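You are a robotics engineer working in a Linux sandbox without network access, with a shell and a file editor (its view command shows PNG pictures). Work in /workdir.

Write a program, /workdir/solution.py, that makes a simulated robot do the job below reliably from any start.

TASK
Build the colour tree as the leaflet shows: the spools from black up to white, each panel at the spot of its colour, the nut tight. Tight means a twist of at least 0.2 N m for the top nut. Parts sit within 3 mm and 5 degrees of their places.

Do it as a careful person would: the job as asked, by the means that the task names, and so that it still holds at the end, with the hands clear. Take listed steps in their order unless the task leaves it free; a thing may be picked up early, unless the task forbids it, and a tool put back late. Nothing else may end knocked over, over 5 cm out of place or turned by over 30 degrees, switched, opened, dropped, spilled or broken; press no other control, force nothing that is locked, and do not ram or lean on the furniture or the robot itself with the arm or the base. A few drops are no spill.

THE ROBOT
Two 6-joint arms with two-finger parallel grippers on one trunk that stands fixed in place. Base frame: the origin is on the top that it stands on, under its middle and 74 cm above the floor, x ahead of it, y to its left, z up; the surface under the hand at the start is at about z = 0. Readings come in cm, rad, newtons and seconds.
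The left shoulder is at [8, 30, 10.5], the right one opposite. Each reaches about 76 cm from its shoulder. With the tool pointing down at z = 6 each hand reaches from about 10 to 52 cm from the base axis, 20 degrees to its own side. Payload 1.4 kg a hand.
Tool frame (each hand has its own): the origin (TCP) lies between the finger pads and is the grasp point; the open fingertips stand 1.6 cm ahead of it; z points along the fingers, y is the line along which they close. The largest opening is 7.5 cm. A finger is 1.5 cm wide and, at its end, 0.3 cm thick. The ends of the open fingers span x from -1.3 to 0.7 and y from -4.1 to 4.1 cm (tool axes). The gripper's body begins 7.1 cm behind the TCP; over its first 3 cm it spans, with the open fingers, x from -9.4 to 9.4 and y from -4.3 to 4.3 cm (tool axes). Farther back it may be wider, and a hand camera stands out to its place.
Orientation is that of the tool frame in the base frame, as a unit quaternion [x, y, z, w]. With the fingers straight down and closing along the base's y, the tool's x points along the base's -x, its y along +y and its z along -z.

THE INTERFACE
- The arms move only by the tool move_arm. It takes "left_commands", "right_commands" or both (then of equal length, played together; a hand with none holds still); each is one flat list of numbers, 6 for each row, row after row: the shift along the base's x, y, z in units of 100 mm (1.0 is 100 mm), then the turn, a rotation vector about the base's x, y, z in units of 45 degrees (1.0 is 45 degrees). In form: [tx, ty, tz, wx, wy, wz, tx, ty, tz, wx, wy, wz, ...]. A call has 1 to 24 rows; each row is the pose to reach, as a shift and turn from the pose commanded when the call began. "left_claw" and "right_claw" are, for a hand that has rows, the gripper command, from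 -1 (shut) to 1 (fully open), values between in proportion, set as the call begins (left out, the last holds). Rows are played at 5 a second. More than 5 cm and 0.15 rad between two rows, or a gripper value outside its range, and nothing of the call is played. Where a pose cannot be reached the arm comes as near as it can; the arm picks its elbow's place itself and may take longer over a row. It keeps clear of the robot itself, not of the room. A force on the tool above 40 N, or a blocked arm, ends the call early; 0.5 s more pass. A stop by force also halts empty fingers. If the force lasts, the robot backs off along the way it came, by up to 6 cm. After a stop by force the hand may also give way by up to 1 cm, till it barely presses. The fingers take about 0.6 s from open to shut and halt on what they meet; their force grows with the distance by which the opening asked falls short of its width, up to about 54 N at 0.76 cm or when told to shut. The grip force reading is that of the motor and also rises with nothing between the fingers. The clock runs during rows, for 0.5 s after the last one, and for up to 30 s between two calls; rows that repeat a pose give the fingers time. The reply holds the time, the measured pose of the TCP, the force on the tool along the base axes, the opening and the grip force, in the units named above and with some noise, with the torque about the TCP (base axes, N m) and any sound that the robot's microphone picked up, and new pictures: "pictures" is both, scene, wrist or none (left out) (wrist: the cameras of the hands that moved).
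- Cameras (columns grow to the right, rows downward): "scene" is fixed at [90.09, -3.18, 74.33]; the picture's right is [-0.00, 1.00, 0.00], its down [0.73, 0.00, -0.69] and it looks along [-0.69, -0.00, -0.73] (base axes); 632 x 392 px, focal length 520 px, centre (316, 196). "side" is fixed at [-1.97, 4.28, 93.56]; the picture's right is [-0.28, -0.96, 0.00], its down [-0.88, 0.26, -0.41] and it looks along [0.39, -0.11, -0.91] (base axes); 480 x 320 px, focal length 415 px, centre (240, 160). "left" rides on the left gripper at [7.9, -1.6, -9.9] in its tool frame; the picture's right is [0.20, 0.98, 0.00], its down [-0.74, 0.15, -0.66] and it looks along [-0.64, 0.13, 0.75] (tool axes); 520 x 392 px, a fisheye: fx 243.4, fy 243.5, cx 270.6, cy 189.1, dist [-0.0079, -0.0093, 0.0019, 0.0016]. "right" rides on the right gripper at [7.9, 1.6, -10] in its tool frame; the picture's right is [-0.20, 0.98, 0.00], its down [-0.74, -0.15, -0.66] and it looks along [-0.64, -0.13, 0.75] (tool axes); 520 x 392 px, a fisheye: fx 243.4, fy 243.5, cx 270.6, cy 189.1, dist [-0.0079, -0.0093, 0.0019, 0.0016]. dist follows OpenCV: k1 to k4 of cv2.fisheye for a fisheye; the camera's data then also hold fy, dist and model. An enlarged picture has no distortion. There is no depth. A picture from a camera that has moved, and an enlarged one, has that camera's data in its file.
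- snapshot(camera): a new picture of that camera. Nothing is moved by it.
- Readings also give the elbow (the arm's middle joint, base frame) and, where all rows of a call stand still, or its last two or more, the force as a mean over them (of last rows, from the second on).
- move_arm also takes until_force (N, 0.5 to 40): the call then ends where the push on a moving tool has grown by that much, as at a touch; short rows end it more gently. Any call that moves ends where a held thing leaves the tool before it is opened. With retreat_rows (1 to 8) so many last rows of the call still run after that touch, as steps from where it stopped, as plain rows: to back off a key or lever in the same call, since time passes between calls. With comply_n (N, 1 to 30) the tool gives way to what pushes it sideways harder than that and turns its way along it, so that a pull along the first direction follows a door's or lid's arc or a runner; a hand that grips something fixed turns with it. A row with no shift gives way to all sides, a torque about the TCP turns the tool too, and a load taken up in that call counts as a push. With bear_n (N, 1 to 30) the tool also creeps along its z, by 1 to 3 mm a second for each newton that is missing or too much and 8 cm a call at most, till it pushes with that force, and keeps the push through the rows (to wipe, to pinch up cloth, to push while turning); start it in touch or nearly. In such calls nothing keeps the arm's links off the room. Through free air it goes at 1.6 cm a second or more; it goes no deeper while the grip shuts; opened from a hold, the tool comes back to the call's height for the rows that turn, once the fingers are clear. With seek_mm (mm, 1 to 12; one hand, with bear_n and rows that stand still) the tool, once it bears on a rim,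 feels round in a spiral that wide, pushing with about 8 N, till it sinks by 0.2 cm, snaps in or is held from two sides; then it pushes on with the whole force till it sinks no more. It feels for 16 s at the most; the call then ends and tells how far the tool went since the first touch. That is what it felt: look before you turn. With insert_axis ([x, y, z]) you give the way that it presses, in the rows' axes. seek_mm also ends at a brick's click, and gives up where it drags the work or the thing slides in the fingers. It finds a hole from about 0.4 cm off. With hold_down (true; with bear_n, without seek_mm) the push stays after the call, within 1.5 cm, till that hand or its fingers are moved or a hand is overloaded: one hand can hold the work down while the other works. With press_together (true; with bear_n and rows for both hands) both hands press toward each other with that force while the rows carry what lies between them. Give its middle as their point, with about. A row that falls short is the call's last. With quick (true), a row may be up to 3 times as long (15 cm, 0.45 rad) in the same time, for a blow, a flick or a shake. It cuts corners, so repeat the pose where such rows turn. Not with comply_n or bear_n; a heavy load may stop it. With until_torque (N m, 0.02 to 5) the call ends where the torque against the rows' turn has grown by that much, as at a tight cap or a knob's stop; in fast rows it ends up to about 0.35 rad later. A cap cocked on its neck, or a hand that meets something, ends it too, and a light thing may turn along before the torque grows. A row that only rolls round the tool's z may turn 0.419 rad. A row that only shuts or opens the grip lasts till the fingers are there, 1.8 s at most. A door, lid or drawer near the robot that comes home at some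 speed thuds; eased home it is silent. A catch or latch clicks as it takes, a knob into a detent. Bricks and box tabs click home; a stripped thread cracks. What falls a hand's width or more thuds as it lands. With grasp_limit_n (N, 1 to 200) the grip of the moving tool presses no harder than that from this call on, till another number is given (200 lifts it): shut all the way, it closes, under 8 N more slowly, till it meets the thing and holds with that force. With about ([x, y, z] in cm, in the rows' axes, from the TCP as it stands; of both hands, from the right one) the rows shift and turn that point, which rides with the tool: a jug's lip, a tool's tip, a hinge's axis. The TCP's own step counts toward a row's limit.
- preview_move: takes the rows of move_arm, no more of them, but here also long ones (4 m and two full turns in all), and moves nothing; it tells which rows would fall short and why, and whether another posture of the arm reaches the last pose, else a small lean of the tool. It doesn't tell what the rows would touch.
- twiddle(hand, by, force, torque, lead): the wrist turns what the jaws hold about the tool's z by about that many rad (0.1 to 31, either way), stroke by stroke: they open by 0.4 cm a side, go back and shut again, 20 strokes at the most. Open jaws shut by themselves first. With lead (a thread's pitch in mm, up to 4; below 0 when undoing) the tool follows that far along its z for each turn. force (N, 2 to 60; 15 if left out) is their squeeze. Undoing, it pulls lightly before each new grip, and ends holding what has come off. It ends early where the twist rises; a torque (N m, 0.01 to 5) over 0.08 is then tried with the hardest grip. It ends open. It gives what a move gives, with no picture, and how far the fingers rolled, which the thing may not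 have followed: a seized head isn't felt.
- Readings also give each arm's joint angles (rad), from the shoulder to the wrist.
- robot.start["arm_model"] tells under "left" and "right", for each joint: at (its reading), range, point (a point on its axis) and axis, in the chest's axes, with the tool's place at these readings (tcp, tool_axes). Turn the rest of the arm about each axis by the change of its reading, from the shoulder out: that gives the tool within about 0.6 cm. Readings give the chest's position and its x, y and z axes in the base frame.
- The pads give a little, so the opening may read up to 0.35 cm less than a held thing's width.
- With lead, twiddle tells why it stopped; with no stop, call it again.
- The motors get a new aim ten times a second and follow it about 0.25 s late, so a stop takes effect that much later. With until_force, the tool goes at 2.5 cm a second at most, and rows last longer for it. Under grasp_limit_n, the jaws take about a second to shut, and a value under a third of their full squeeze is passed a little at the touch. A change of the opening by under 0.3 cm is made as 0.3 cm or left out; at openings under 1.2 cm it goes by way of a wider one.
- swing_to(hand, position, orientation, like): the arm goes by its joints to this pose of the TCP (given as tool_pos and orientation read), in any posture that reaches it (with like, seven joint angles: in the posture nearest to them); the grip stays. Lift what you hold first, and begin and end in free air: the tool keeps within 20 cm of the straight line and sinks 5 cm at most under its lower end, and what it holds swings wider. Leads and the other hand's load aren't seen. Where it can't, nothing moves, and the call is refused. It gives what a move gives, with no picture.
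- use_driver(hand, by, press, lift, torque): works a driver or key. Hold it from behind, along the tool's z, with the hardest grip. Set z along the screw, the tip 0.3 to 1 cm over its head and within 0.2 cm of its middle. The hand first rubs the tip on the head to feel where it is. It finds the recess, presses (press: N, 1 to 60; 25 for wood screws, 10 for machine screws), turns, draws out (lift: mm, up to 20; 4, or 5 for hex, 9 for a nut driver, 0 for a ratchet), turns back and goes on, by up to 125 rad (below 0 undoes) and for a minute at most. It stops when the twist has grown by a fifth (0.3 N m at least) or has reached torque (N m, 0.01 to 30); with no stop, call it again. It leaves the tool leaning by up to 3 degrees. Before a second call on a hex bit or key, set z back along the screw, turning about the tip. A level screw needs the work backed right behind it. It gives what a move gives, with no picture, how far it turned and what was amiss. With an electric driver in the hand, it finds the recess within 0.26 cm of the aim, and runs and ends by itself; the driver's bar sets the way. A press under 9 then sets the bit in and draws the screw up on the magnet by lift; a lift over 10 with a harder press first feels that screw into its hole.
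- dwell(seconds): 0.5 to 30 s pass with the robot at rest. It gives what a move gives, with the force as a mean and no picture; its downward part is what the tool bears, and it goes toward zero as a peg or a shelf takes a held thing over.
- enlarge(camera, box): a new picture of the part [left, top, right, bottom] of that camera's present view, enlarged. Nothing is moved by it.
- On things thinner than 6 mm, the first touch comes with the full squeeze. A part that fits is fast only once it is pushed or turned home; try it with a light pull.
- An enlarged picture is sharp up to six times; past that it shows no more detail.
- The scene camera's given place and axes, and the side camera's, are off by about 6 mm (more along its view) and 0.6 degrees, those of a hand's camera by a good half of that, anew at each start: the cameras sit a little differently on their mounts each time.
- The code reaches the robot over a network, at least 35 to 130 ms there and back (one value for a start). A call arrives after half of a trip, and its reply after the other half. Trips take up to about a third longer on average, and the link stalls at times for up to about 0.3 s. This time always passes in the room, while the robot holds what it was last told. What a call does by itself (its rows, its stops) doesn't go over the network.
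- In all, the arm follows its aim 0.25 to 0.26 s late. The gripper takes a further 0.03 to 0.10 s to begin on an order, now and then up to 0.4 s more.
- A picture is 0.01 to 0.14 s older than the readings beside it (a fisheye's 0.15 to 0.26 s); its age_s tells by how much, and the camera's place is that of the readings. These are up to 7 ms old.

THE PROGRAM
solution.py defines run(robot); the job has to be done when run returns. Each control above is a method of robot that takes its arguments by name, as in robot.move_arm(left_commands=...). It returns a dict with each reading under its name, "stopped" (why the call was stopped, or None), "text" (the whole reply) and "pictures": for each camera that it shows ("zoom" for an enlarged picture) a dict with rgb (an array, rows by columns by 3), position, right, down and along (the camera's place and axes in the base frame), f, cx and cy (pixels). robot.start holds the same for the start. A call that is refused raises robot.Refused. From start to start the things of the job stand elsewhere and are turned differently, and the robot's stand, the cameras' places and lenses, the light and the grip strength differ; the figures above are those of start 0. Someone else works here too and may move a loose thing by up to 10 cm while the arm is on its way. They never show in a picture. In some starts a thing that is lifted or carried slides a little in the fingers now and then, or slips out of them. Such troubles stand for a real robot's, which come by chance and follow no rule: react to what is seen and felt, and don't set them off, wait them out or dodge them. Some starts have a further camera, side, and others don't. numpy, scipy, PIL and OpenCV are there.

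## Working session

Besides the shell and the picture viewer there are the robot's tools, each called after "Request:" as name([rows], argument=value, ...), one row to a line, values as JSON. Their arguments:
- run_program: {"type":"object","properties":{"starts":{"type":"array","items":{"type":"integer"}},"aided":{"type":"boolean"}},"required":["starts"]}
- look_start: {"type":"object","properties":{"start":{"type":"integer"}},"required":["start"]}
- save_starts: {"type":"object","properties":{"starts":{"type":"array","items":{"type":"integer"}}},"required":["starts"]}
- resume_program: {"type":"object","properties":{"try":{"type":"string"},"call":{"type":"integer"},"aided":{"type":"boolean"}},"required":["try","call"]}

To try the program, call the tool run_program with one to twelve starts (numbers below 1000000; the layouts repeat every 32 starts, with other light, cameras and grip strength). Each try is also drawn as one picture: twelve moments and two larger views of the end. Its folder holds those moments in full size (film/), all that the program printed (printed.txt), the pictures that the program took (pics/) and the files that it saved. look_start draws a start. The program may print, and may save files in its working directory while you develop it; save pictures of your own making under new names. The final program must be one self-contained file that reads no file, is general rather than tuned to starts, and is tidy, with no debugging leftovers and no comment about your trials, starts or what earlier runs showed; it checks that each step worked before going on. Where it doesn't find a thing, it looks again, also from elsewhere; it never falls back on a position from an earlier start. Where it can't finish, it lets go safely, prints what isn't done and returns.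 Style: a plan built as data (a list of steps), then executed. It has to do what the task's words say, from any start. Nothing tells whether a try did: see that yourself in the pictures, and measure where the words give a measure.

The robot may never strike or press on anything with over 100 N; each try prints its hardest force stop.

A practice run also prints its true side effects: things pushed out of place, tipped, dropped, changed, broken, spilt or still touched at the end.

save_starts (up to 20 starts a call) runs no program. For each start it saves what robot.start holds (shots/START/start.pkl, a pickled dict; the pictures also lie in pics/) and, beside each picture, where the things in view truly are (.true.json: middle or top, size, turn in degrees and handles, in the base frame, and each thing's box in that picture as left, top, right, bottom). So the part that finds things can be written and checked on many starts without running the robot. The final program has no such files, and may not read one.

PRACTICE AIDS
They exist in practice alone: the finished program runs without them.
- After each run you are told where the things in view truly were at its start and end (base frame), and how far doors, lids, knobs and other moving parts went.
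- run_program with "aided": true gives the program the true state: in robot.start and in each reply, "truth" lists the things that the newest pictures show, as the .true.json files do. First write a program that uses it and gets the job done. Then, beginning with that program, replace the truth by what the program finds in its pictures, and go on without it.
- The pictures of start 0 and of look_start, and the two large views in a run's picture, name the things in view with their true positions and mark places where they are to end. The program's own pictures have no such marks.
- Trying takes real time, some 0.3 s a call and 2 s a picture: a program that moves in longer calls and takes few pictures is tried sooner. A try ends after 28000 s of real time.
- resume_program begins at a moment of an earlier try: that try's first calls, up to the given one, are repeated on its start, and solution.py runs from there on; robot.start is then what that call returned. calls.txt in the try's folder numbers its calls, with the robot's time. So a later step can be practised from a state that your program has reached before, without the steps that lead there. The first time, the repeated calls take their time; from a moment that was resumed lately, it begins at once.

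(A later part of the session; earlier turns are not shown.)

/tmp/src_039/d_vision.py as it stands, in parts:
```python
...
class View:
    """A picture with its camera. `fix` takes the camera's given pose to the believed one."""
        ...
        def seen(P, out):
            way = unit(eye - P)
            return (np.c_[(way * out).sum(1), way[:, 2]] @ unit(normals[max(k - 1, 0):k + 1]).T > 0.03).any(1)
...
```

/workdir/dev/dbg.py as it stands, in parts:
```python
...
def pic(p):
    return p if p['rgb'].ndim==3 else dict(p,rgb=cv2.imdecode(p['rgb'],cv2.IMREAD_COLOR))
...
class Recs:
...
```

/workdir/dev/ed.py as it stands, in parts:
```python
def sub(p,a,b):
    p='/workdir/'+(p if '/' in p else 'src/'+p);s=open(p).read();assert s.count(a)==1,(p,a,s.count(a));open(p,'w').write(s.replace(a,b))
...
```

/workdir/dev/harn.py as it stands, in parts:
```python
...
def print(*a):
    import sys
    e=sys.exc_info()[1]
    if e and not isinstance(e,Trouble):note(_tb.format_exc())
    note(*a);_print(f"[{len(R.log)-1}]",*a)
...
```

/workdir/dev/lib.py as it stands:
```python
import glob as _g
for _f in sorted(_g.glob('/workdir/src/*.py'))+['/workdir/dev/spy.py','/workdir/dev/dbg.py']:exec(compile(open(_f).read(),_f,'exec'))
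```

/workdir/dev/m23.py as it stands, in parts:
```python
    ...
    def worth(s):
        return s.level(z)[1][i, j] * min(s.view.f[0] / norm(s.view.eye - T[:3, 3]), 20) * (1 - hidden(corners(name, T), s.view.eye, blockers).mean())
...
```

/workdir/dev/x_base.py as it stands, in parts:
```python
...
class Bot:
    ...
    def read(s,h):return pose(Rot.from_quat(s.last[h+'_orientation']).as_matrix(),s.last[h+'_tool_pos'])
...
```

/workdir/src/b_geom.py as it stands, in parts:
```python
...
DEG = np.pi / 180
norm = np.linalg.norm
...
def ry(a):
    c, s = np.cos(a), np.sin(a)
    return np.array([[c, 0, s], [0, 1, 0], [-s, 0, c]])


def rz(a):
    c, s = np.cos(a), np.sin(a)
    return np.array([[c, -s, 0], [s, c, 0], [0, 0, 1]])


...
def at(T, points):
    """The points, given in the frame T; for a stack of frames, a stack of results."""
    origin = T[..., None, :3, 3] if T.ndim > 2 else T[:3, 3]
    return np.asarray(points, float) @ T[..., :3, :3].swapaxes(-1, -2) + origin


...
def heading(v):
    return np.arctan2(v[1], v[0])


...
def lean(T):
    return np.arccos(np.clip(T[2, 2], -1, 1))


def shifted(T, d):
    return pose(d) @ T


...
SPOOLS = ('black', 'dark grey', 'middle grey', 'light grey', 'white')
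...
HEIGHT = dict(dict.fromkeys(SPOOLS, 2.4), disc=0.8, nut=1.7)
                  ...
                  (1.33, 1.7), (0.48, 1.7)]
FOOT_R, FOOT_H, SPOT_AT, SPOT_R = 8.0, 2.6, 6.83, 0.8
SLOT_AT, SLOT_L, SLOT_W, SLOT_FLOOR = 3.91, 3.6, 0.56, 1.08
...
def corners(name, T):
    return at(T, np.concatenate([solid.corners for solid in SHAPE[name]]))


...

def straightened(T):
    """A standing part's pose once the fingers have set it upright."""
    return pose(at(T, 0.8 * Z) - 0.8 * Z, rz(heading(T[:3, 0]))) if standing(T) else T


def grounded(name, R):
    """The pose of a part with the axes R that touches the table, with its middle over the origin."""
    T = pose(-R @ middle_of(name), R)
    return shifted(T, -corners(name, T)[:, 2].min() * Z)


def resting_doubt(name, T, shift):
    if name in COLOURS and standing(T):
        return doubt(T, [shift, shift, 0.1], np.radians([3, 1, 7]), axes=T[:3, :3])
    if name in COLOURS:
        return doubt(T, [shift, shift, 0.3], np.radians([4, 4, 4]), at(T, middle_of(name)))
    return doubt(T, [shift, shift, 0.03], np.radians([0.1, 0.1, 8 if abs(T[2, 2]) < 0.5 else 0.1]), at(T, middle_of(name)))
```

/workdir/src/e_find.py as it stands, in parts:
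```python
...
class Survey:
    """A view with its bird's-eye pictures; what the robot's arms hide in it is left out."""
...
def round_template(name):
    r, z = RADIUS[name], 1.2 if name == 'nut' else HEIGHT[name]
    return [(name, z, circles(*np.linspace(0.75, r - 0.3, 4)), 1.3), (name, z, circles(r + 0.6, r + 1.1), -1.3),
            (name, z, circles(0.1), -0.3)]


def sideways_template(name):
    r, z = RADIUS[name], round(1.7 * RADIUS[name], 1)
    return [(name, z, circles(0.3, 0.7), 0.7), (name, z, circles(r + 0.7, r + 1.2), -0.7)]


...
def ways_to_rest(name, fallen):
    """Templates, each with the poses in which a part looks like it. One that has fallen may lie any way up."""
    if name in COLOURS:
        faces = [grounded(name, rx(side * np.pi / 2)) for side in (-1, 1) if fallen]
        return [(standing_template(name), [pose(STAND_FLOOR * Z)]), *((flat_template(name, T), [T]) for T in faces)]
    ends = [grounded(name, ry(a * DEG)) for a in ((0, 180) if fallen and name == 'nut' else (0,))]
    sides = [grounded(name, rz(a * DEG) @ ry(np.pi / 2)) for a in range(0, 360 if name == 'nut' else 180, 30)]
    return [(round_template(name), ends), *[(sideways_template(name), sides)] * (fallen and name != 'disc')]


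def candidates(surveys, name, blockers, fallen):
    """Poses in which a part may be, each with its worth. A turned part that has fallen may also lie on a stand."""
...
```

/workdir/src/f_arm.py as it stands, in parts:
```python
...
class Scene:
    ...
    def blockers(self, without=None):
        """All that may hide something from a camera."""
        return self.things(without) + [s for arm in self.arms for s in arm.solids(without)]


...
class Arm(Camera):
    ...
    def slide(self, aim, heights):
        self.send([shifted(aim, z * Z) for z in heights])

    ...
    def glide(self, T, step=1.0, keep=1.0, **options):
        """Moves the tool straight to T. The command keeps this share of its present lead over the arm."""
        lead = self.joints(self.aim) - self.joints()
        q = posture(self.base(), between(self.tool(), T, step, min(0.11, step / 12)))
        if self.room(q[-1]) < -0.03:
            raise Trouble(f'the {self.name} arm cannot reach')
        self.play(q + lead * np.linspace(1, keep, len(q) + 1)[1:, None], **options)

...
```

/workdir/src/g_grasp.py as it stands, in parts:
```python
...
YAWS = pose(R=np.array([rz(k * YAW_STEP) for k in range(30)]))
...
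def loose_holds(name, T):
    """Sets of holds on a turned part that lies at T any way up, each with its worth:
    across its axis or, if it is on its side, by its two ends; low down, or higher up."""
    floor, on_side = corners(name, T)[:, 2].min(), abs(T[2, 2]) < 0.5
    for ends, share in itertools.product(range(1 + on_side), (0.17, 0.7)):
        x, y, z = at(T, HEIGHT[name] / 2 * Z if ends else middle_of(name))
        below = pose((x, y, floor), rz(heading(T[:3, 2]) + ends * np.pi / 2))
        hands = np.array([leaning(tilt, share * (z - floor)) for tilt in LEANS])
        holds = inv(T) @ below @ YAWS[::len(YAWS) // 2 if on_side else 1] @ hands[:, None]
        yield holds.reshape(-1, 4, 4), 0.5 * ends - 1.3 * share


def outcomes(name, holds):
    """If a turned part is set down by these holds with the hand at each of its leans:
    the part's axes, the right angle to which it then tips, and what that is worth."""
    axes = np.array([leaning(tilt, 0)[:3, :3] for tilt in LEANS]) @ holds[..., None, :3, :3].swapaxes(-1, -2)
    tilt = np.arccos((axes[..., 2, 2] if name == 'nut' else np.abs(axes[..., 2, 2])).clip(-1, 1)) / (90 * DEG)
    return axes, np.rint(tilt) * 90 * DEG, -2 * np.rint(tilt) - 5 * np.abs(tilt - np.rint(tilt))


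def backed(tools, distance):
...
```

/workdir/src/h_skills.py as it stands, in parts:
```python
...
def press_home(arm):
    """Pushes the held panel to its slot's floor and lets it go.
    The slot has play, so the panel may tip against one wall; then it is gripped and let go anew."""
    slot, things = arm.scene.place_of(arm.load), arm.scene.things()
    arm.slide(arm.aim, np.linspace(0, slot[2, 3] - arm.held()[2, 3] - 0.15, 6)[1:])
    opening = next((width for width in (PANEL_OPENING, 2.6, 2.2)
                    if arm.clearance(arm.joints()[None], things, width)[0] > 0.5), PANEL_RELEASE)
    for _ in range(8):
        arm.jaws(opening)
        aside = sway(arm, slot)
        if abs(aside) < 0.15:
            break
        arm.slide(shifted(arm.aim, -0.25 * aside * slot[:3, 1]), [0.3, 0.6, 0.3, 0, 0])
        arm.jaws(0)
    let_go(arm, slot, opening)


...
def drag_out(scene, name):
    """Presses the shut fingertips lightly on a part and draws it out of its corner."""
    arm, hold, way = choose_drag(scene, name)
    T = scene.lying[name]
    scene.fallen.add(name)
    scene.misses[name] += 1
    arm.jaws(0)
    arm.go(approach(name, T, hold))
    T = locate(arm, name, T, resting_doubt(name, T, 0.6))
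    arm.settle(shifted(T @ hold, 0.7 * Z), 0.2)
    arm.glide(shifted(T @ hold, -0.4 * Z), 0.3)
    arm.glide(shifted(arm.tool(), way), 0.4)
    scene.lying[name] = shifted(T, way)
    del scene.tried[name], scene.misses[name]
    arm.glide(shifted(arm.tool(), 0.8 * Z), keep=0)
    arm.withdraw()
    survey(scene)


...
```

```bash
cd /workdir; cat src/f_arm.py
```

```text
# ---------------------------------------------------------------- cameras and arms

class Trouble(Exception):
    """Something did not go as meant; the step may be tried again."""


class Stopped(Trouble):
    """A move ended early."""


class Cramped(Trouble):
    """No hand has room at a part."""


class Scene:
    """Where the things are believed to be, and the robot's latest readings."""

    def __init__(self, robot):
        self.robot, self.readings = robot, robot.start
        self.lying = {}
        self.found_in, self.stands = {}, []
        self.built = set()
        self.fallen = set()
        self.tried, self.misses = collections.defaultdict(list), collections.Counter()
        self.fixtures = FIXTURES + UNKNOWN + [leaflet_zone(60, -60)]
        self.dice = np.random.default_rng(0)
        self.arms = [Arm(self, side) for side in BASES]
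        self.fixed = [Camera(self, name) for name in ('side', 'scene') if name in robot.start['pictures']]

    def other(self, arm):
        return self.arms[arm is self.arms[0]]

    def holder(self, name):
        return next((arm for arm in self.arms if arm.load == name), None)

    def things(self, without=None):
        """The solids of all that is on the table; without the foot is also without what is on it."""
        left_out = {without} | (self.built if without == 'foot' else set())
        solids = [s for name, T in self.lying.items() if name not in left_out for s in moved(SHAPE[name], T)]
        return solids + self.stands

    def place_of(self, name):
        foot = self.lying['foot']
        return slot_pose(foot, name) if name in COLOURS else shifted(foot, SEAT[name] * Z)

    def placed(self, name):
        """Whether a part was left at its place on the tree, though it may not sit well there."""
        return name in self.lying and norm(gap(self.lying[name], self.place_of(name))[3:5]) < 1.3

    def set_foot(self, T):
        for name in self.built:
            self.lying[name] = T @ inv(self.lying['foot']) @ self.lying[name]
        self.lying['foot'] = T

    def fence(self, *more):
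        """Keeps the arms to the part of the table on which the work lies."""
        middle, ys = self.lying['foot'][1, 3], [T[1, 3] for T in self.lying.values()]
        left, right = max(62, max(ys) + 17), min(-62, min(ys) - 17)
        robot = pose(np.mean([gap(arm.base(), arm.nominal)[3:] * (1, 1, 0) for arm in self.arms], 0))
        self.fixtures = [*moved(FIXTURES, robot), leaflet_zone(middle + 33, middle - 33), *more,
                         box((-20, left, 0), (90, 120, 28)), box((-20, -120, 0), (90, right, 28))]

    def tree(self):
        return tree_model({name: inv(self.lying['foot']) @ self.lying[name] for name in self.built})

    def blockers(self, without=None):
        """All that may hide something from a camera."""
        return self.things(without) + [s for arm in self.arms for s in arm.solids(without)]


class Camera:
    """A fixed camera. The errors of its given place are learned from sightings of the foot."""
    USUAL = np.zeros(6)
    SPREAD = np.r_[[0.8 * DEG] * 3, [1.3] * 3]
    WOBBLE = 0.02, 0.02 * DEG

    def __init__(self, scene, name):
        self.scene, self.name = scene, name
        self.lens = View(scene.robot.start['pictures'][name])
        self.errors = self.USUAL
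        self.cov = np.diag(self.SPREAD ** 2)

    def given(self):
        return self.lens.given

    def place(self, errors):
        return nudged(self.given(), errors)

    def aimed(self):
        """The camera's geometry as it stands now, without a new picture."""
        self.lens.T = self.place(self.errors)
        return self.lens

    def slopes(self, T):
        """How each error would seem to nudge a thing at T."""
        now = self.place(self.errors)
        steps = 1e-4 * np.eye(len(self.errors))
        return np.array([gap(now @ inv(self.place(self.errors + e)) @ T, T) for e in steps]).T / 1e-4

    def doubt(self, T):
        slopes = self.slopes(T)
        return slopes @ self.cov @ slopes.T + doubt(T, *self.WOBBLE, pivot=self.aimed().eye)

    def sight(self, points, name):
        """The share of these points on a part that the camera sees."""
        lens = self.aimed()
        in_view = lens.holds(lens.pixel(points)) & ((points - lens.eye) @ lens.T[:3, 2] > 1)
        return np.mean(in_view & ~hidden(points, lens.eye, self.scene.blockers(name)))

    def picture(self, frame=None):
        """The whole view, or an enlarged part (left, top, right, bottom) of it."""
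        if frame is None:
            picture = self.scene.robot.snapshot(camera=self.name)['pictures'][self.name]
        else:
            picture = self.scene.robot.enlarge(camera=self.name, box=[int(v) for v in frame])['pictures']['zoom']
        return View(picture, self.place(self.errors) @ inv(self.given()))

    def close_up(self, points, border=6):
        """An enlarged picture of the points, or None if they are out of view."""
        lens = self.aimed()
        uv = lens.pixel(points[(points - lens.eye) @ lens.T[:3, 2] > 1])
        if not lens.holds(uv).any():
            return None
        half = np.maximum(np.ptp(uv, axis=0) / 2 + border, lens.size / 14)
        middle = (uv.min(0) + uv.max(0)) / 2
        return self.picture(np.r_[(middle - half).clip(0, lens.size), (middle + half).clip(0, lens.size)])

    def pictures(self, *regions):
        """An enlarged picture of each set of points that is in view."""
        return [view for view in (self.close_up(points, 12) for points in regions) if view]

    def register(self, views):
        """Finds the foot in the views, learns from it, and sets the views true to it."""
        foot = self.scene.lying['foot']
        prior = self.doubt(foot)
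        found = fit(views, self.scene.tree(), foot, prior, self.scene.blockers('foot'))
        if found.support < 0.36 or found.count < 60:
            return None
        step, self.cov = learned(self.cov, self.slopes(foot), prior, found, gap(found.T, foot))
        self.errors = self.errors + step
        self.cov += np.diag((0.02 * self.SPREAD) ** 2)
        for view in views:
            view.T = foot @ inv(found.T) @ view.T
        return found


class Arm(Camera):
    """An arm with its hand camera. Its errors: joint offsets, sag, its base and the camera's mount."""
    USUAL = np.r_[np.radians([0, 0.35, 0, 0, 0, 0,  0, -0.45, -0.15, -0.65, -1.1, -1.5,  0, -1.1, 0]), 0, 0, -0.2, [0] * 6]
    SPREAD = np.r_[np.radians([0.5, 0.5, 0.4, 2.8, 1.6, 2.8,  0.1, 0.15, 0.15, 0.3, 0.3, 0.3,  0.35, 0.4, 1.2]), 2, 1.6, 0.2,
                   [0.3 * DEG] * 3, [0.3] * 3]
    WOBBLE = 0.08, 0.15 * DEG

    def __init__(self, scene, side):
        super().__init__(scene, side)
        self.nominal = pose(BASES[side])
        self.aim = self.reading()
        self.mount = inv(self.aim) @ self.lens.given
        self.camera_y = round(self.mount[1, 3], 1)
        self.load, self.grip, self.span = None, None, None

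    # ----- where the arm is

    def reading(self):
        readings = self.scene.readings
        return pose(readings[self.name + '_tool_pos'], Rotation.from_quat(readings[self.name + '_orientation']).as_matrix())

    def width(self):
        return self.scene.readings[self.name + '_gripper_width']

    def strained(self):
        """Whether the hand bears on something."""
        force = self.scene.readings[self.name + '_contact_force']
        return norm(force) > 11 or norm(gap(self.aim, self.reading())[3:]) > 1.8

    def bias(self, q, errors):
        """By how much the joints lie from their readings: an offset, and a sag under the hand's weight."""
        frames = chain(self.nominal, q)
        hand = frames[-1][..., :3, :] @ [-3, 0, -10, 1]
        levers = np.stack([np.cross(F[..., :3, axis], hand - F[..., :3, 3])[..., 2] for F, axis in zip(frames, AXES)], -1)
        return errors[:6] + errors[6:12] * levers / (0.7 * LEVERS)

    def given(self):
        return self.reading() @ self.mount

    def place(self, errors):
        q = posture(self.nominal, self.reading())
        tool = chain(nudged(self.nominal, errors[12:18]), q + self.bias(q, errors))[-1]
        return tool @ nudged(self.mount, errors[18:])

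    def base(self):
        return nudged(self.nominal, self.errors[12:18])

    def joints(self, T=None):
        """The true posture now, or that to which a commanded pose leads."""
        q = posture(self.nominal, self.reading() if T is None else T)
        return q + self.bias(q, self.errors)

    def tool(self):
        return chain(self.base(), self.joints())[-1]

    def held(self):
        return self.tool() @ self.grip

    def solids(self, without=None, q=None):
        frames = chain(self.base(), self.joints() if q is None else q)
        opening = self.width() + (0.7 if without == self.load and without in RADIUS else 0)
        solids = moved(hand_solids(round(opening, 1), self.camera_y), frames[-1])
        solids += [solid.moved(frames[k]) for k, solid in LINK_SOLIDS] + [CAMERA_BOX.moved(frames[-1] @ self.mount)]
        return solids + (moved(SHAPE[self.load], self.held()) if self.load not in (None, without) else [])

    def pictures(self, *regions):
        return [self.picture()] + super().pictures(*regions)

    # ----- where it can go

    def limits(self):
        low, high = LOW + self.errors[:6].clip(0) + 0.03, HIGH + self.errors[:6].clip(None, 0) - 0.03
        return np.maximum(low, [-2, -0.75, 0.55, -2, -2, -3]), np.minimum(high, [2, 2, 2.8, 2, 2, 3])

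    def room(self, q):
        """How far a posture, or each of a stack, lies from the nearest joint limit."""
        low, high = self.limits()
        return np.minimum(q - low, high - q).min(-1)

    def clearance(self, q, solids, opening=None, cargo=None):
        """The gap to the solids in each posture; cargo is a name with its poses in the tool frame."""
        frames = chain(self.base(), q)
        opening = round(self.width() if opening is None else opening, 1)
        groups = [(frames[k], balls) for k, balls in LINK_BALLS] + [(frames[-1], hand_balls(opening, self.camera_y))]
        if cargo:
            groups.append((frames[-1] @ cargo[1], load_balls(cargo[0])))
        points = np.concatenate([at(T, balls[:, :3]) for T, balls in groups], -2)
        return clearance(points, np.concatenate([balls[:, 3] for _, balls in groups]), solids)

    def surroundings(self):
        return self.scene.things() + self.scene.other(self).solids() + self.scene.fixtures + [TABLE]

    def keep_out(self):
        return moved(KEEP_OUT, self.base() @ inv(self.nominal))

    def allowed(self, near, T):
        """Whether the controller would let the arm travel to the pose `near`, and on to T with room to spare."""
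        with contextlib.suppress(Trouble, self.scene.robot.Refused):
            route = self.route(posture(self.base(), near))
            ends = [posture(self.base(), shifted(end, 0.5 * np.array([X, Y, -X, -Y]))) for end in (T @ pose(-3 * Z), T)]
            aims = self.aims(np.concatenate([route[::-(len(route) // 16 + 1)][::-1], *ends]))
            return 'short' not in self.scene.robot.preview_move(**self.rows(aims))['text']

    # ----- moving

    def aims(self, postures):
        return chain(self.nominal, postures - self.bias(postures, self.errors))[-1]

    def rows(self, aims):
        steps = np.array([gap(T, self.aim) for T in aims])
        for before, w in zip(steps[:, :3], steps[1:, :3]):
            w -= 2 * np.pi * unit(w) * (norm(w - before) > 4)
        return {self.name + '_commands': np.c_[steps[:, 3:] / 10, steps[:, :3] / (45 * DEG)].ravel().tolist()}

    def send(self, aims, **options):
        """Plays commanded poses, with further ones between those that lie too far apart."""
        aims = [T for A, B in zip([self.aim, *aims], aims) for T in between(A, B, 4.5, 0.14)]
        for first in range(0, len(aims), 24):
            before, part = self.aim, aims[first:first + 24]
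            reply = self.scene.readings = self.scene.robot.move_arm(**self.rows(part), **options)
            self.aim = self.reading()
            if reply['stopped']:
                raise Stopped(f"the {self.name} arm was {reply['stopped']}")
            if 'out of reach' in reply['text']:
                self.retrace([before, *part])
                raise Trouble(f'the {self.name} arm fell short')
            self.aim = part[-1]

    def retrace(self, trail):
        """Steps back along the trail in a single row, as the controller may bar the pose where an arm fell short."""
        for T in [T for T in trail if norm(gap(T, self.aim) * [32, 32, 32, 1, 1, 1]) < 4.5][:1]:
            self.scene.readings = self.scene.robot.move_arm(**self.rows([T, T]))
            self.aim = self.reading() if 'out of reach' in self.scene.readings['text'] else T

    def play(self, postures, rest=1, **options):
        self.send(self.aims(np.concatenate([postures] + [postures[-1:]] * rest)), **options)

    def slide(self, aim, heights):
        self.send([shifted(aim, z * Z) for z in heights])

    def pause(self):
        self.send([self.aim])

    def jaws(self, opening, **options):
        self.send([self.aim] * 2, **{self.name + '_claw': 2 * min(opening / FULL_OPENING, 1) - 1}, **options)
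        return self.width()

    def glide(self, T, step=1.0, keep=1.0, **options):
        """Moves the tool straight to T. The command keeps this share of its present lead over the arm."""
        lead = self.joints(self.aim) - self.joints()
        q = posture(self.base(), between(self.tool(), T, step, min(0.11, step / 12)))
        if self.room(q[-1]) < -0.03:
            raise Trouble(f'the {self.name} arm cannot reach')
        self.play(q + lead * np.linspace(1, keep, len(q) + 1)[1:, None], **options)

    def settle(self, T, within, angle=1.0 * DEG):
        """Corrects until the tool is at T, or until it meets something just short of it."""
        for _ in range(5):
            now = self.tool()
            miss, askew = gap(T, now)[3:], norm(gap(T, now)[:3]) > angle
            if norm(miss) < within and not askew:
                return
            self.glide(T if askew else shifted(now, miss))
            if self.strained():
                self.glide(self.tool(), keep=0.4)
                if norm(gap(T, self.tool())[3:]) > 0.8:
                    raise Trouble(f'something is in the way of the {self.name} hand')
                return

    def route(self, goal, margin=2.5):
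        """Postures that lead to a goal clear of everything, and lie closer together where it is narrow."""
        if self.room(goal) < -0.03:
            raise Trouble(f'the {self.name} arm cannot reach')
        start, solids, barred = self.joints(), self.surroundings(), self.keep_out()
        cargo = self.load and (self.load, self.grip)
        ends = self.clearance(np.array([start, goal]), solids, cargo=cargo)
        least = self.clearance(np.array([start, goal]), barred).min() - 0.3
        for wide in (margin, margin / 2, 0.6):
            def free(q):
                away = norm((q[:, None] - [start, goal]) * LEVERS, axis=-1)
                need = np.minimum(wide, (ends - 0.2 + 0.06 * (wide - 0.5) * away).min(-1))
                return (self.clearance(q, solids, cargo=cargo) > need) & (self.clearance(q, barred) > min(least, 0.4 * wide))
            path = plan_path(start, goal, free, *self.limits())
            if path:
                break
        else:
            raise Trouble(f'the {self.name} arm has no free path')
        rows = []
        for a, b in zip(path, path[1:]):
            fine = np.linspace(a, b, 60)
            tools = chain(self.base(), fine)[-1]
            steps = np.array([gap(B, A) for A, B in zip(tools, tools[1:])])
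            size = np.maximum(norm(steps[:, 3:], axis=1), 30 * norm(steps[:, :3], axis=1))
            pace = (self.clearance(fine[1:], solids, cargo=cargo) + 0.3).clip(1.0, 3.6)
            clock = np.r_[0, np.cumsum(np.maximum(size / pace, np.abs(b - a).max() / 59 / 0.12))]
            ticks = np.linspace(0, clock[-1], int(clock[-1]) + 2)[1:]
            rows += [a + (b - a) * share for share in np.interp(ticks, clock, np.linspace(0, 1, 60))] + [b]
        return np.array(rows)

    def travel(self, goal, **options):
        self.play(self.route(goal, **options))

    def go(self, T):
        self.travel(posture(self.base(), T))

    def withdraw(self):
        """Draws the open hand away from what is near it, in a few straight legs: backward if it can."""
        scene, T = self.scene, self.tool()
        solids = scene.things() + scene.other(self).solids() + [TABLE]
        least = min(self.clearance(self.joints()[None], self.surroundings())[0] - 0.2, 0.8)
        steps = np.arange(0, 11, 0.7)
        for _ in range(4):
            back = -T[:3, 2]
            ways = unit(np.array([back, Z + 2 * back, Z + back, 2 * Z + back, Z, *BEVELS @ T[:3, :3].T]))
            pitched = np.array([[T @ pose(R=ry(rate * s * DEG)) for s in steps] for rate in (0, -2.5, 2.5)])
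            tools = pose(ways[:, None] * steps[:, None]) @ pitched[:, None]
            q = posture(self.base(), tools)
            free = self.clearance(q, solids)
            clear = np.minimum(free, self.clearance(q, scene.fixtures)) > least
            open_way = np.cumprod((self.room(q) > -0.03) & clear, axis=-1) > 0
            cost = 0.015 * steps + 0.03 * np.arange(len(ways)).clip(0, 8)[:, None] + np.array([0, 0.2, 0.2])[:, None, None]
            worth = free.clip(None, 2.6) + 0.05 * (tools[..., :3, 3] - T[:3, 3]) @ (back + Z) * (free < 2) - cost
            best = np.unravel_index(np.where(open_way, worth, -9).argmax(), worth.shape)
            T = tools[best]
            if best[-1]:
                self.glide(T, 0.8)
            if free[best] > 2 or not best[-1]:
                return

    def park(self):
        """Draws the hand back and up, out of the other hand's way."""
        q = np.array([0.5 * np.sign(self.nominal[1, 3]), -0.6, 1.5, 1.2, 0, 0])
        if np.abs(self.joints() - q).max() > 0.15:
            self.travel(q)

    def rise(self):
        """Lifts the hand straight up from its start, leaning it outward as far as that needs."""
        T, outward, path = self.tool(), -rz(self.joints()[0]) @ Y, []
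        for up in np.arange(1, 15, 1.5):
            q = posture(self.base(), np.array([shifted(swung(T, a * DEG * outward, T[:3, 3]), up * Z) for a in range(60)]))
            path.append(q[np.argmax(self.room(q) > 0)])
        self.play(np.array(path), rest=0)

    def vantages(self, point, near, far, steep):
        """Free postures in which the hand's camera looks down at the point, and the camera's places."""
        rng, n = self.scene.dice, 30000
        R = Rotation.random(n, rng).as_matrix()
        sight = np.einsum('nij,nj->ni', R, unit(rng.uniform((-0.55, -0.5, 1), (0.55, -0.15, 1), (n, 3))))
        down = sight[:, 2] < -steep
        eyes = point - sight[down] * rng.uniform(near, far, (down.sum(), 1))
        q = posture(self.base(), pose(eyes, R[down]) @ inv(self.mount))
        good = np.flatnonzero(self.room(q) > 0.1)
        if len(good):
            good = good[self.clearance(q[good], self.surroundings(), cargo=self.load and (self.load, self.grip)) > 3.5]
        return q[good], eyes[good]
```

```bash
cd /workdir; export OMP_NUM_THREADS=1 OPENBLAS_NUM_THREADS=1; cat dev/calls.py; grep -n "loc \|survey" runs/040_start192/notes.txt | cut -c1-250; python3 dev/calls.py 040_start192 85 112 | cut -c1-200
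```

```text
# calls.py RUN a b [thing]
exec(open('/workdir/dev/lib.py').read())
a,b=int(sys.argv[2]),int(sys.argv[3]);th=LONG.get(sys.argv[4]) if len(sys.argv)>4 else None
with open(f'/workdir/runs/{sys.argv[1]}/log.pkl','rb') as f:
  for i in range(b+1):
    n,k,r=pickle.load(f)
    if i<a or not isinstance(r,dict):continue
    t=[t for t in r.get('truth') or [] if t['name']==th];t=f"{t[0]['centre']} {t[0]['yaw']:.0f}/{t[0]['tilt']}" if t else ''
    if n=='move_arm':
        s='left' if 'left_commands' in k else 'right';c=k[s+'_commands']
        print(i,s[0],len(c)//6,np.round(np.array(c[-6:])*[10,10,10,45,45,45],1).tolist(),k.get(s+'_claw',''),'|',r[s+'_tool_pos'],np.round(r[s+'_contact_force']).astype(int).tolist(),r[s+'_gripper_width'],r[s+'_gripper_force'],t,(r['stopped'] or '')[:70])
    elif n=='snapshot':print(i,n,k.get('camera'),t)
1:[84] survey foot [ 0.3 -0.2] 0.2 red 0.2/-0 ora 0.4/-1 yel 0.4/-0 gre 0.4/-0 blu 0.3/-1 pur 0.5/-1 bla 0.3 dar 0.2 mid 0.1 lig 0.2 whi 0.3 dis 0.5 nut 0.6 base [[3.1, 0.3], [0.1, 0.2]] t 118
5:[89]  loc r 0.59/174 [-0.  -0.1  0. ] err[ 0.3  -0.03  0.02] tilt 0.2/0
9:[103]  loc r 0.66/172 [ 0.2  0.2 -0.2] err[ 0.12 -0.13 -0.26] tilt 0.2/0
11:[190] survey foot [ 0.3 -0.2] 0.2 red 0.3/-0 ora 0.3/-1 yel 0.4/-0 gre 0.4/-0 blu 0.2/-1 pur 0.5/-1 bla 0.3 dar 0.3 mid 0.1 lig 0.2 whi 0.4 dis 0.4 nut 0.3 base [[3.1, 0.3], [0.2, 0.3]] t 290
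14:[195]  loc l 0.77/248 [-0.3 -0.  -0. ] err[ 0.35 -0.07 -0.03] tilt 0.1/0
18:[286] survey foot [ 0.3 -0.2] 0.2 red 0.3/-0 ora 0.3/-1 yel 0.3/-0 gre 0.4/-0 blu 0.2/-1 pur 0.5/-1 bla 0.3 dar 0.2 mid 0.2 lig 0.2 whi 0.3 dis 0.6 nut 0.3 base [[3.0, 0.2], [0.2, 0.2]] t 453
21:[291]  loc r 0.72/222 [-0.1  0.2 -0.3] err[ 0.09 -0.11 -0.18] tilt 90.1/90
22:[378] survey foot [ 0.3 -0.2] 0.2 red 0.3/-0 ora 0.3/-1 yel 0.4/-0 gre 0.4/-0 blu 0.2/-1 pur 0.4/-1 bla 0.3 dar 0.2 mid 0.1 lig 0.2 whi 0.3 dis 0.6 nut 0.6 base [[3.1, 0.2], [0.2, 0.3]] t 599
25:[383]  loc r 0.64/172 [ 0.2  0.3 -0.2] err[ 0.15 -0.1  -0.22] tilt 0.2/0
26:[390]  loc r 0.55/158 [0.1 0.1 0. ] err[ 0.12 -0.12 -0.1 ] tilt 0.2/0
27:[401]  loc r 0.70/174 [-0.2 -0.  -0.1] err[ 0.04 -0.14 -0.19] tilt 0.0/0
28:[408]  loc r 0.63/173 [ 0.1 -0.   0.1] err[ 0.11 -0.1  -0.07] tilt 0.4/0
86 r 2 [0.0, 0.0, 0.0, 0.0, 0.0, 0.0] -1.0 | [24.64, -39.23, 36.43] [-1, -1, -2] 0.0 40.7  
87 r 21 [-8.8, 47.4, -26.5, -11.4, 32.5, 97.9]  | [15.71, 7.71, 10.46] [-1, -1, 1] 0.0 41.8  
88 snapshot right 
90 r 7 [0.6, 1.6, -5.1, 0.0, -0.0, 0.0]  | [16.37, 9.59, 5.18] [0, -1, 2] 0.0 41.8  
91 r 2 [-0.1, -0.2, 0.2, -0.0, -0.0, 0.0]  | [16.35, 9.42, 5.04] [1, 4, 0] 0.0 41.4  
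92 r 2 [-0.1, -0.0, 0.3, -0.0, -0.0, 0.0]  | [16.37, 9.56, 5.3] [0, 0, -2] 0.0 41.3  
93 r 5 [-0.1, -0.1, -1.1, 0.2, -0.4, -0.2]  | [16.23, 9.13, 4.31] [1, 2, 1] 0.0 42.2  
94 r 14 [-0.5, 5.0, 0.1, 0.0, 0.1, -0.0]  | [15.74, 14.5, 4.78] [0, -4, 0] 0.0 41.4  
95 r 2 [-0.0, 0.2, 1.0, 0.6, 0.1, 0.5]  | [15.77, 14.61, 5.38] [0, 0, -1] 0.0 42.3  
96 r 5 [-0.4, -1.4, 2.4, -0.0, -0.0, 0.0]  | [15.41, 13.43, 7.77] [0, 1, -1] 0.0 41.2  
97 r 24 [9.4, -52.5, 28.7, 11.3, -31.7, -98.3]  | [24.7, -39.29, 36.83] [2, -1, 2] 0.0 41.7  
98 snapshot scene 
100 r 2 [0.0, 0.0, 0.0, 0.0, 0.0, 0.0] -1.0 | [24.69, -39.33, 36.81] [0, 1, 2] 0.0 41.5  
101 r 11 [2.9, 3.5, -27.3, 28.6, 37.2, -19.1]  | [27.53, -35.97, 9.5] [0, -1, 1] 0.0 41.1  
102 snapshot right 
104 r 7 [0.8, -0.3, -5.5, -0.0, 0.0, 0.0]  | [28.33, -36.03, 3.95] [0, 0, 1] 0.0 42.1  
105 r 2 [-0.0, -0.2, 0.1, -0.0, 0.0, 0.0]  | [28.37, -36.23, 3.97] [-1, 1, 0] 0.0 41.4  
106 r 5 [-0.1, -0.1, -1.1, -0.2, -0.0, -0.0]  | [28.19, -36.28, 3.2] [0, 1, 16] 0.0 41.4  
107 r 14 [3.3, -3.8, 0.0, -0.2, -0.1, 0.0]  | [31.33, -40.26, 2.79] [-3, 1, 1] 0.0 41.2  
108 r 2 [-0.3, 0.0, 0.6, 0.3, 0.6, -0.4]  | [31.36, -40.34, 3.31] [0, 1, -2] 0.0 41.7  
109 r 5 [-0.5, 0.6, 2.7, 0.0, 0.0, 0.0]  | [30.99, -39.77, 6.03] [0, 0, -1] 0.0 42.0  
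110 r 12 [-6.1, 0.3, 30.4, -28.5, -37.5, 19.6]  | [24.72, -39.43, 36.59] [0, -1, -3] 0.0 41.9  
111 snapshot scene 
112 snapshot side 
```

```bash
cd /workdir; export OMP_NUM_THREADS=1 OPENBLAS_NUM_THREADS=1; cat > /tmp/ed1.py <<'EOF'
exec(open('dev/ed.py').read())
sub('src/b_geom.py',"""FOOT_R, FOOT_H, SPOT_AT""","""# The tilts (degrees) at which a turned part comes to rest.
RESTS = dict(dict.fromkeys(SPOOLS, (0, 90)), disc=(0,), nut=(0, 50, 90, 180))
FOOT_R, FOOT_H, SPOT_AT""")
sub('src/b_geom.py',"""def straightened(T):""","""def tipped(T):
    return bool(abs(T[2, 2]) < 0.8)


def straightened(T):""")
sub('src/b_geom.py',"""8 if abs(T[2, 2]) < 0.5 else 0.1""","""8 if tipped(T) else 0.1""")
sub('src/e_find.py',"""    ends = [grounded(name, ry(a * DEG)) for a in ((0, 180) if fallen and name == 'nut' else (0,))]
    sides = [grounded(name, rz(a * DEG) @ ry(np.pi / 2)) for a in range(0, 360 if name == 'nut' else 180, 30)]
    return [(round_template(name), ends), *[(sideways_template(name), sides)] * (fallen and name != 'disc')]
""","""    tilts, headings = RESTS[name] if fallen else (0,), range(0, 360 if name == 'nut' else 180, 30)
    ends = [grounded(name, ry(tilt * DEG)) for tilt in tilts if tilt % 180 == 0]
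    sides = [grounded(name, rz(a * DEG) @ ry(tilt * DEG)) for tilt in tilts if tilt % 180 for a in headings]
    return [(round_template(name), ends), *[(sideways_template(name), sides)] * bool(sides)]
""")
sub('src/g_grasp.py',"""    floor, on_side = corners(name, T)[:, 2].min(), abs(T[2, 2]) < 0.5
    for ends, share in itertools.product(range(1 + on_side), (0.17, 0.7)):""","""    floor, on_side = corners(name, T)[:, 2].min(), abs(T[2, 2]) < 0.3
    for ends, share in itertools.product(range(1 + on_side), (0.17, 0.7)):""")
sub('src/g_grasp.py',"""len(YAWS) // 2 if on_side else 1]""","""len(YAWS) // 2 if tipped(T) else 1]""")
sub('src/g_grasp.py',"""    the part's axes, the right angle to which it then tips, and what that is worth.\"\"\"""","""    the part's axes, the tilt at which it then comes to rest, and what that is worth.\"\"\"""")
sub('src/g_grasp.py',""".clip(-1, 1)) / (90 * DEG)
    return axes, np.rint(tilt) * 90 * DEG, -2 * np.rint(tilt) - 5 * np.abs(tilt - np.rint(tilt))
""",""".clip(-1, 1))
    rest = np.radians(RESTS[name])[np.abs(tilt[..., None] - np.radians(RESTS[name])).argmin(-1)]
    return axes, rest, -1.3 * rest - 3.2 * np.abs(tilt - rest)
""")
sub('src/h_skills.py',"""    arm.glide(shifted(T @ hold, -0.4 * Z), 0.3)
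""","""    for _ in range(8):
        arm.slide(arm.aim, [-0.25, -0.25])
        if arm.force()[2] > 8:
            break
""")
sub('src/f_arm.py',"""    def strained(self):
        \"\"\"Whether the hand bears on something.\"\"\"
        force = self.scene.readings[self.name + '_contact_force']
        return norm(force) > 11 or""","""    def force(self):
        return self.scene.readings[self.name + '_contact_force']

    def strained(self):
        \"\"\"Whether the hand bears on something.\"\"\"
        return norm(self.force()) > 11 or""")
EOF
python3 /tmp/ed1.py
cat > dev/m57.py <<'EOF'
# m57.py RUN a b name : candidates of a fallen part from the views recorded in fits between calls a and b
exec(open('dev/lib.py').read())
run=sys.argv[1];a,b=int(sys.argv[2]),int(sys.argv[3]);name=sys.argv[4];rc=Recs(run);seen={};bl=None
for rec in rc.r:
    if a<=rec['call']<=b and rec['name']!='foot':
        for (tag,T),v in zip(rec['views'],[None]*9):
            if tag not in seen:
                v=View(pic(list(rc.log[tag][2]['pictures'].values())[0]));v.T=T.copy();seen[tag]=v
        if rec['name']==name:bl=rc.blockers(rec);tr=rec['truth']
sv=[Survey(v,[]) for v in seen.values()];t0=time.time()
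print(run,len(sv),'true',tr['centre'],tr['tilt'],tr['yaw'])
for w,T in sorted(candidates(sv,name,bl,True),key=lambda p:-p[0])[:4]:print('  ',round(w,2),at(T,(0,0,HEIGHT[name]/2)),round(lean(T)/DEG),round(heading(T[:3,2])/DEG))
print(round(time.time()-t0))
EOF
(python3 dev/m57.py 040_start197 111 190 nut; python3 dev/m57.py 040_start197 203 299 nut; python3 dev/m57.py 040_start202 287 377 nut ) & (python3 dev/m57.py 040_start193 195 326 nut; python3 dev/m57.py 040_start195 116 237 nut; python3 dev/m57.py 040_start192 112 190 nut); wait
```

```text
040_start193 58 true [24.5, -17.1, 1.1] 50 42.0
   0.85 [ 23.01 -16.61   1.23] 50 9
   0.62 [ 26.91 -74.88   1.23] 50 -1
   0.62 [ 23.   -77.02   1.24] 50 96
   0.59 [53.87 21.1   1.4 ] 90 5
67
040_start197 41 true [24.9, -22.2, 1.1] 50 -126.0
   0.96 [ 24.5  -21.69   1.23] 50 20
   0.68 [ 24.66 -21.95   0.85] 0 100
   0.67 [56.59 31.03  1.4 ] 90 -96
   0.64 [56.99 33.58  0.85] 0 174
114
040_start195 55 true [15.3, -18.9, 1.1] 50 -32.0
   0.88 [ 16.   -19.27   1.23] 50 -65
   0.69 [ 4.07 46.75  1.23] 50 -154
   0.66 [ 16.16 -19.41   0.85] 0 12
   0.65 [ 16.31 -69.77   1.23] 50 -88
52
040_start197 48 true [24.9, -22.2, 1.1] 50 -126.0
   0.96 [ 24.39 -21.81   1.23] 50 20
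   0.68 [ 24.68 -21.97   0.85] 0 78
   0.65 [57.17 33.77  0.85] 0 165
   0.62 [57.49 23.13  1.4 ] 90 -95
94
040_start192 39 true [29.2, -37.7, 1.3] 90 43.0
   0.89 [ 29.33 -37.93   1.4 ] 90 -48
   0.64 [ 29.08 -38.22   0.85] 180 7
   0.63 [59.97 61.55  1.24] 50 33
   0.61 [56.55 -7.3   1.23] 50 177
86
040_start202 42 true [23.3, -34.8, 1.3] 90 170.0
   0.87 [ 23.72 -36.2    0.85] 180 155
   0.74 [51.19 -2.35  1.23] 50 -71
   0.71 [50.41  8.1   1.23] 50 -1
   0.63 [52.84 -4.57  0.85] 180 -78
75
```

```bash
cd /workdir; grep -n "survey" runs/040_start193/notes.txt runs/040_start195/notes.txt | cut -c1-250; grep -v survey runs/040_start195/notes.txt | head -12 | cut -c1-200; python3 dev/calls.py 040_start195 84 100 | cut -c1-220
```

```text
runs/040_start193/notes.txt:1:[85] survey foot [-1.1  0.5] -0.2 red 0.1/-0 ora 0.3/0 yel 0.3/-0 gre 0.3/-0 blu 0.7/-1 pur 0.2/1 bla 0.1 dar 0.2 mid 0.1 lig 0.1 whi 0.2 dis 0.4 nut 0.4 base [[-1.0, 0.8], [-1.4, 0.6]] t 108
runs/040_start193/notes.txt:7:[181] survey foot [-1.1  0.5] -0.2 red 0.2/-0 ora 0.3/0 yel 0.3/-0 gre 0.3/-0 blu 0.7/-1 pur 0.2/1 bla 0.1 dar 0.2 mid 0.0 lig 0.1 whi 0.2 dis 0.4 nut 0.4 base [[-1.1, 0.9], [-1.3, 0.5]] t 259
runs/040_start193/notes.txt:12:[326] survey foot [-1.1  0.5] -0.2 red 0.2/-0 ora 0.2/0 yel 0.2/-0 gre 0.2/-0 blu 0.2/0 pur 0.3/0 bla 0.1 dar 0.0 mid 0.2 lig 0.1 whi 0.3 dis 0.2 nut MISSING base [[-1.1, 0.9], [-1.4, 0.5]] t 566
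runs/040_start193/notes.txt:28:[473] survey foot [-1.1  0.5] -0.2 red 0.2/-0 ora 0.2/0 yel 0.3/-0 gre 0.2/-0 blu 0.2/0 pur 0.4/0 bla 0.1 dar 0.1 mid 0.2 lig 0.1 whi 0.1 dis 0.5 nut MISSING base [[-1.0, 0.9], [-1.4, 0.5]] t 878
runs/040_start193/notes.txt:50:[610] survey foot [-1.1  0.5] -0.2 red 0.3/-0 ora 0.2/0 yel 0.2/-0 gre 0.2/-0 blu 0.3/0 pur 0.2/0 bla 0.1 dar 0.0 mid 0.3 lig 0.1 whi 0.2 dis 0.5 nut MISSING base [[-1.0, 0.9], [-1.4, 0.5]] t 1175
runs/040_start193/notes.txt:71:[737] survey foot [-1.1  0.5] -0.2 red 0.2/-0 ora 0.2/0 yel 0.3/-0 gre 0.3/-0 blu 0.2/0 pur 0.2/0 bla 0.1 dar 0.1 mid 0.2 lig 0.1 whi 0.2 dis 0.3 nut MISSING base [[-1.0, 0.8], [-1.4, 0.6]] t 1444
runs/040_start193/notes.txt:74:[877] survey foot [-1.1  0.5] -0.2 red 0.2/-0 ora 0.2/0 yel 0.2/-0 gre 0.3/-0 blu 0.2/0 pur 0.2/0 bla 0.1 dar 0.1 mid 0.2 lig 0.1 whi 0.2 dis 0.3 nut MISSING base [[-1.0, 0.9], [-1.4, 0.6]] t 1748
runs/040_start195/notes.txt:1:[83] survey foot [ 0.9 -0.2] -0.3 red 0.4/0 ora 0.4/1 yel 0.3/0 gre 0.3/0 blu 0.4/1 pur 0.5/1 bla 0.2 dar 0.0 mid 0.3 lig 0.1 whi 0.3 dis 0.4 nut 0.4 base [[1.8, 0.0], [1.1, 0.2]] t 109
runs/040_start195/notes.txt:12:[237] survey foot [ 0.9 -0.2] -0.3 red 0.1/0 ora 0.4/1 yel 0.2/0 gre 0.1/0 blu 0.3/1 pur 0.4/1 bla 0.1 dar 0.1 mid 0.2 lig 0.1 whi 0.3 dis 0.4 nut MISSING base [[1.8, 0.0], [1.3, 0.3]] t 427
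runs/040_start195/notes.txt:28:[382] survey foot [ 0.9 -0.2] -0.3 red 0.2/0 ora 0.3/1 yel 0.3/0 gre 0.2/0 blu 0.4/1 pur 0.5/1 bla 0.2 dar 0.1 mid 0.3 lig 0.2 whi 0.2 dis 0.4 nut MISSING base [[1.8, 0.0], [1.3, 0.2]] t 741
runs/040_start195/notes.txt:50:[503] survey foot [ 0.9 -0.2] -0.3 red 0.3/0 ora 0.3/1 yel 0.3/0 gre 0.2/0 blu 0.4/1 pur 0.5/1 bla 0.2 dar 0.1 mid 0.3 lig 0.1 whi 0.3 dis 0.4 nut MISSING base [[1.8, 0.1], [1.4, 0.3]] t 1008
runs/040_start195/notes.txt:71:[585] survey foot [ 0.9 -0.2] -0.3 red 0.1/0 ora 0.4/1 yel 0.3/0 gre 0.1/0 blu 0.3/1 pur 0.5/1 bla 0.1 dar 0.1 mid 0.3 lig 0.1 whi 0.3 dis 0.3 nut 0.6 base [[1.8, 0.0], [1.4, 0.3]] t 1141
runs/040_start195/notes.txt:75:[717] survey foot [ 0.9 -0.2] -0.3 red 0.2/0 ora 0.3/1 yel 0.3/0 gre 0.2/0 blu 0.4/1 pur 0.4/1 bla 0.1 dar 0.1 mid 0.2 lig 0.1 whi 0.3 dis 0.4 nut MISSING base [[1.8, 0.1], [1.4, 0.3]] t 1438
[83] k 9254
[83] DRAG white (array([13.5, 26.4,  1.2]), 0, 159.0)
[86]  drag way [4.57 2.03 0.  ] left lean 10 tool x [-0.98  0.    0.17] axis [ 0. -0.  1.]
[90]  loc l 0.68/168 [-0.3  0.1  0. ] err[ 0.49 -0.22  0.05] tilt 0.1/0
[95] FAILED drag_out ('white',) the left arm fell short
[95] regain
[100] DRAG nut (array([ 13.9, -14.5,   0.9]), 0, -47.0)
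[101]  drag way [ 1.55 -4.76  0.  ] left lean 40 tool x [ 0.38  0.66 -0.64] axis [ 0. -0.  1.]
[106]  loc l 0.72/170 [ 0.1  0.4 -0.2] err[ 0.91 -0.17 -0.24] tilt 0.2/0
[115] DRAGGED nut (array([ 15.3, -18.9,   1.1]), 50, -32.0) by [ 1.4 -4.4  0.2]
[237] DRAG disc (array([49.3, 50.3,  0.4]), 0, -11.0)
[238]  drag way [-4.57 -2.03  0.  ] left lean 30 tool x [-0.87 -0.   -0.5 ] axis [-0. -0.  1.]
87 l 2 [0.0, 0.0, 0.0, 0.0, 0.0, 0.0] -1.0 | [24.7, 40.53, 37.31] [0, 0, 1] 0.0 36.2  
88 l 14 [-11.1, -14.7, -27.6, -17.9, 69.3, -25.8]  | [13.92, 26.19, 9.96] [1, 2, 0] 0.0 36.7  
89 snapshot left 
91 l 7 [-1.1, -0.0, -5.3, -0.1, 0.0, 0.0]  | [12.53, 26.19, 4.74] [-1, 0, 1] 0.0 36.7  
92 l 2 [0.3, -0.1, -0.1, 0.0, 0.0, 0.0]  | [12.75, 26.17, 4.52] [-1, 0, -1] 0.0 36.5  
93 l 5 [0.1, -0.0, -1.0, -0.4, -0.2, 0.4]  | [12.82, 26.1, 3.84] [5, -1, 16] 0.0 37.0  
94 l 14 [4.6, 2.2, -0.0, 0.7, 0.0, 0.0]  | [13.13, 26.33, 3.8] [-3, 1, 4] 0.0 37.3  
95 l 2 [-0.1, -0.4, -0.3, 0.0, -2.1, -0.4]  | [13.17, 26.21, 3.76] [5, 2, 15] 0.0 37.4  
96 l 2 [0.0, 0.0, 0.0, 0.0, 0.0, 0.0] -0.6 | [12.88, 26.15, 3.88] [3, 0, 16] 1.48 0.1  
97 l 5 [0.6, 0.0, 2.7, 0.0, 0.0, 0.0]  | [14.48, 25.84, 5.9] [0, -1, 0] 1.51 0.1  
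98 r 2 [0.0, 0.0, 0.0, 0.0, 0.0, 0.0] 1.0 | [24.81, -39.32, 36.93] [1, 0, 0] 7.49 0.1  
99 l 14 [11.3, 14.8, 31.2, 18.5, -69.1, 25.7]  | [25.67, 40.61, 37.03] [-1, 1, -2] 1.51 0.0  
100 snapshot scene 
```

```bash
cd /workdir; export OMP_NUM_THREADS=1 OPENBLAS_NUM_THREADS=1; ls runs | grep 039 | tr '\n' ' '; cat dev/starts.py | head -20; cat dev/e16.py; cat build.sh; cat dev/dry.py | head -40
```

```text
039_start161 039_start162 039_start163 039_start165 039_start167 039_start168 039_start170 039_start171 039_start174 039_start175 # signature of each start that was run or saved -> /workdir/dev/sig.pkl
exec(open('/workdir/dev/lib.py').read())
o={}
sig=lambda s:np.r_[s['pictures']['scene']['position'],s['pictures']['left']['f']]
for d in sorted(glob.glob('/workdir/runs/03[2-9]*/log.pkl')+glob.glob('/workdir/runs/0[4-9]*/log.pkl')):
    s=pickle.load(open(d,'rb'))[2];k=int(d.split('start')[1].split('/')[0])
    if k in o and norm(o[k]-sig(s))>.01:print('differs',k,o[k],sig(s))
    o[k]=sig(s)
for d in glob.glob('/workdir/shots/*/start.pkl'):o[int(d.split('/')[-2])]=sig(pickle.load(open(d,'rb')))
pickle.dump(o,open('/workdir/dev/sig.pkl','wb'));print(sorted(o));print(min(norm(o[a]-o[b]) for a in o for b in o if a!=b))
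_enter=enter
def grid(arm,T,*sights):
    g=_taps(arm,T,0.65,*sights);lag=next(g);arm.slide(arm.aim,[.5,1,1.5]);aim=shifted(arm.aim,-.5*Z);note('grid first',round(lag,2))
    for offs in([(0,y) for y in np.arange(-.35,.36,.07)],[(x,None) for x in np.arange(-.36,.37,.12)]):
        o=[];ins=[]
        for x,y in offs:
            y=mid if y is None else y
            stroke(arm,aim);steer(arm,T@pose((x,y,HOVER)));aim=arm.aim;p=(inv(T)@arm.held())[:3,3]
            arm.slide(aim,np.linspace(0,-1,7)[1:]);lag=1-(p[2]-(inv(T)@arm.held())[2,3]);arm.slide(arm.aim,[.5,1,1.5])
            o.append(f"({p[0]:.2f},{p[1]:.2f}){lag:.2f}")
            if lag<.26:ins.append(y)
        mid=np.mean(ins) if ins else 0;note('grid',' '.join(o));stroke(arm,aim);watch(arm,*sights)
def enter(arm,T,*sights):
    if S==41 and arm.load in('black','yellow','blue'):grid(arm,T,*sights)
    _enter(arm,T,*sights)
def main(r):
    global S
    S=which(r);note('start',S)
    if S==41:return _run(r)
    sc=Scene(r);raise_hands(sc);survey(sc)
    if S==38:drop_test(sc,[('black',2,thread_on),('yellow',2,plug_in)],1)
    elif S==66:drop_test(sc,[('nut',2,None),('orange',1,plug_in),('disc',1,None)],2)
    elif S==70:drop_test(sc,[('disc',0,None),('red',1,plug_in),('white',1,None)],3)
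    else:
        steps=[s for s in PLAN[7:13]]
        while steps:
            st=next_step(sc,steps);steps.remove(st);globals()['ATTEMPTS']=3
            if not carry_out(sc,st):give_up(sc,[st])
#!/bin/bash
# build.sh            -> final program
# build.sh dev/exp.py -> program + spy + experiment
cd /workdir
if [ -z "$1" ]; then cat src/*.py > solution.py; else cat src/*.py dev/spy.py "$@" > solution.py; fi
python3 -c "import ast;ast.parse(open('solution.py').read())"
# kinematic dry run of the whole plan on saved layouts; vision is mocked by belief
_n=__name__;__name__='x'
exec(open('/workdir/dev/m14.py').read())
Arm.USUAL=np.zeros(24)
class Fake:
    class Refused(Exception):pass
    def __init__(s,start):s.start=start;s.r={k:v for k,v in start.items() if k!='pictures'};s.r['stopped']=None;s.r['text']='';s.calls=0;s.sc=None;s.nut=16.1;s.rows=0
    def preview_move(s,**k):return dict(text='')
    def move_arm(s,**k):
        s.calls+=1;s.r=dict(s.r,stopped=None)
        for a in s.sc.arms:
            c=k.get(a.name+'_commands')
            if c is None:continue
            c=np.reshape(c,(-1,6));T0=a.reading();P=[T0]+[nudged(T0,np.r_[r[3:]*45*DEG,r[:3]*10]) for r in c];s.rows+=len(c)
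            for A,B in zip(P,P[1:]):
                g=gap(B,A);assert norm(g[3:])<5 and norm(g[:3])<.15,g
            s.r[a.name+'_tool_pos']=P[-1][:3,3].tolist();s.r[a.name+'_orientation']=Rotation.from_matrix(P[-1][:3,:3]).as_quat().tolist()
            cl=k.get(a.name+'_claw')
            if cl is not None:
                w=(cl+1)/2*7.5
                if w<.1:
                    th={**s.sc.lying,**{b.load:b.held() for b in s.sc.arms if b.load}}
                    n=min((n for n in th if n!='foot'),key=lambda n:clearance(P[-1][None,:3,3],0,moved(SHAPE[n],th[n]),20)-(n=='nut')*.3);w=a.span
                s.r[a.name+'_gripper_width']=w
            if 'until_torque' in k:
                s.nut=max(SEAT['nut'],s.nut-.1)
                if s.nut==SEAT['nut']:s.r['stopped']='stopped by torque'
        return s.r
def locate(cam,name,T,own):return T
def look(cams,name,T,own):return Fit(T,own,90,100)
def measure(name,T,cov,focus,cams,*a):
    if name=="nut" and not cams[0].scene.holder("nut"):return shifted(T,(cams[0].scene.robot.nut-T[2,3])*Z)
    return T
def slot_is_empty(*a):return True
def survey(sc,*a):
    for a in sc.arms:a.park()
def dry(s):
    sc=world(s);r=sc.robot=Fake(sc.robot.start);r.sc=sc;t=time.time()
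    for a in sc.arms:a.errors=np.zeros(24)
    raise_hands(sc);survey(sc);o=[]
```

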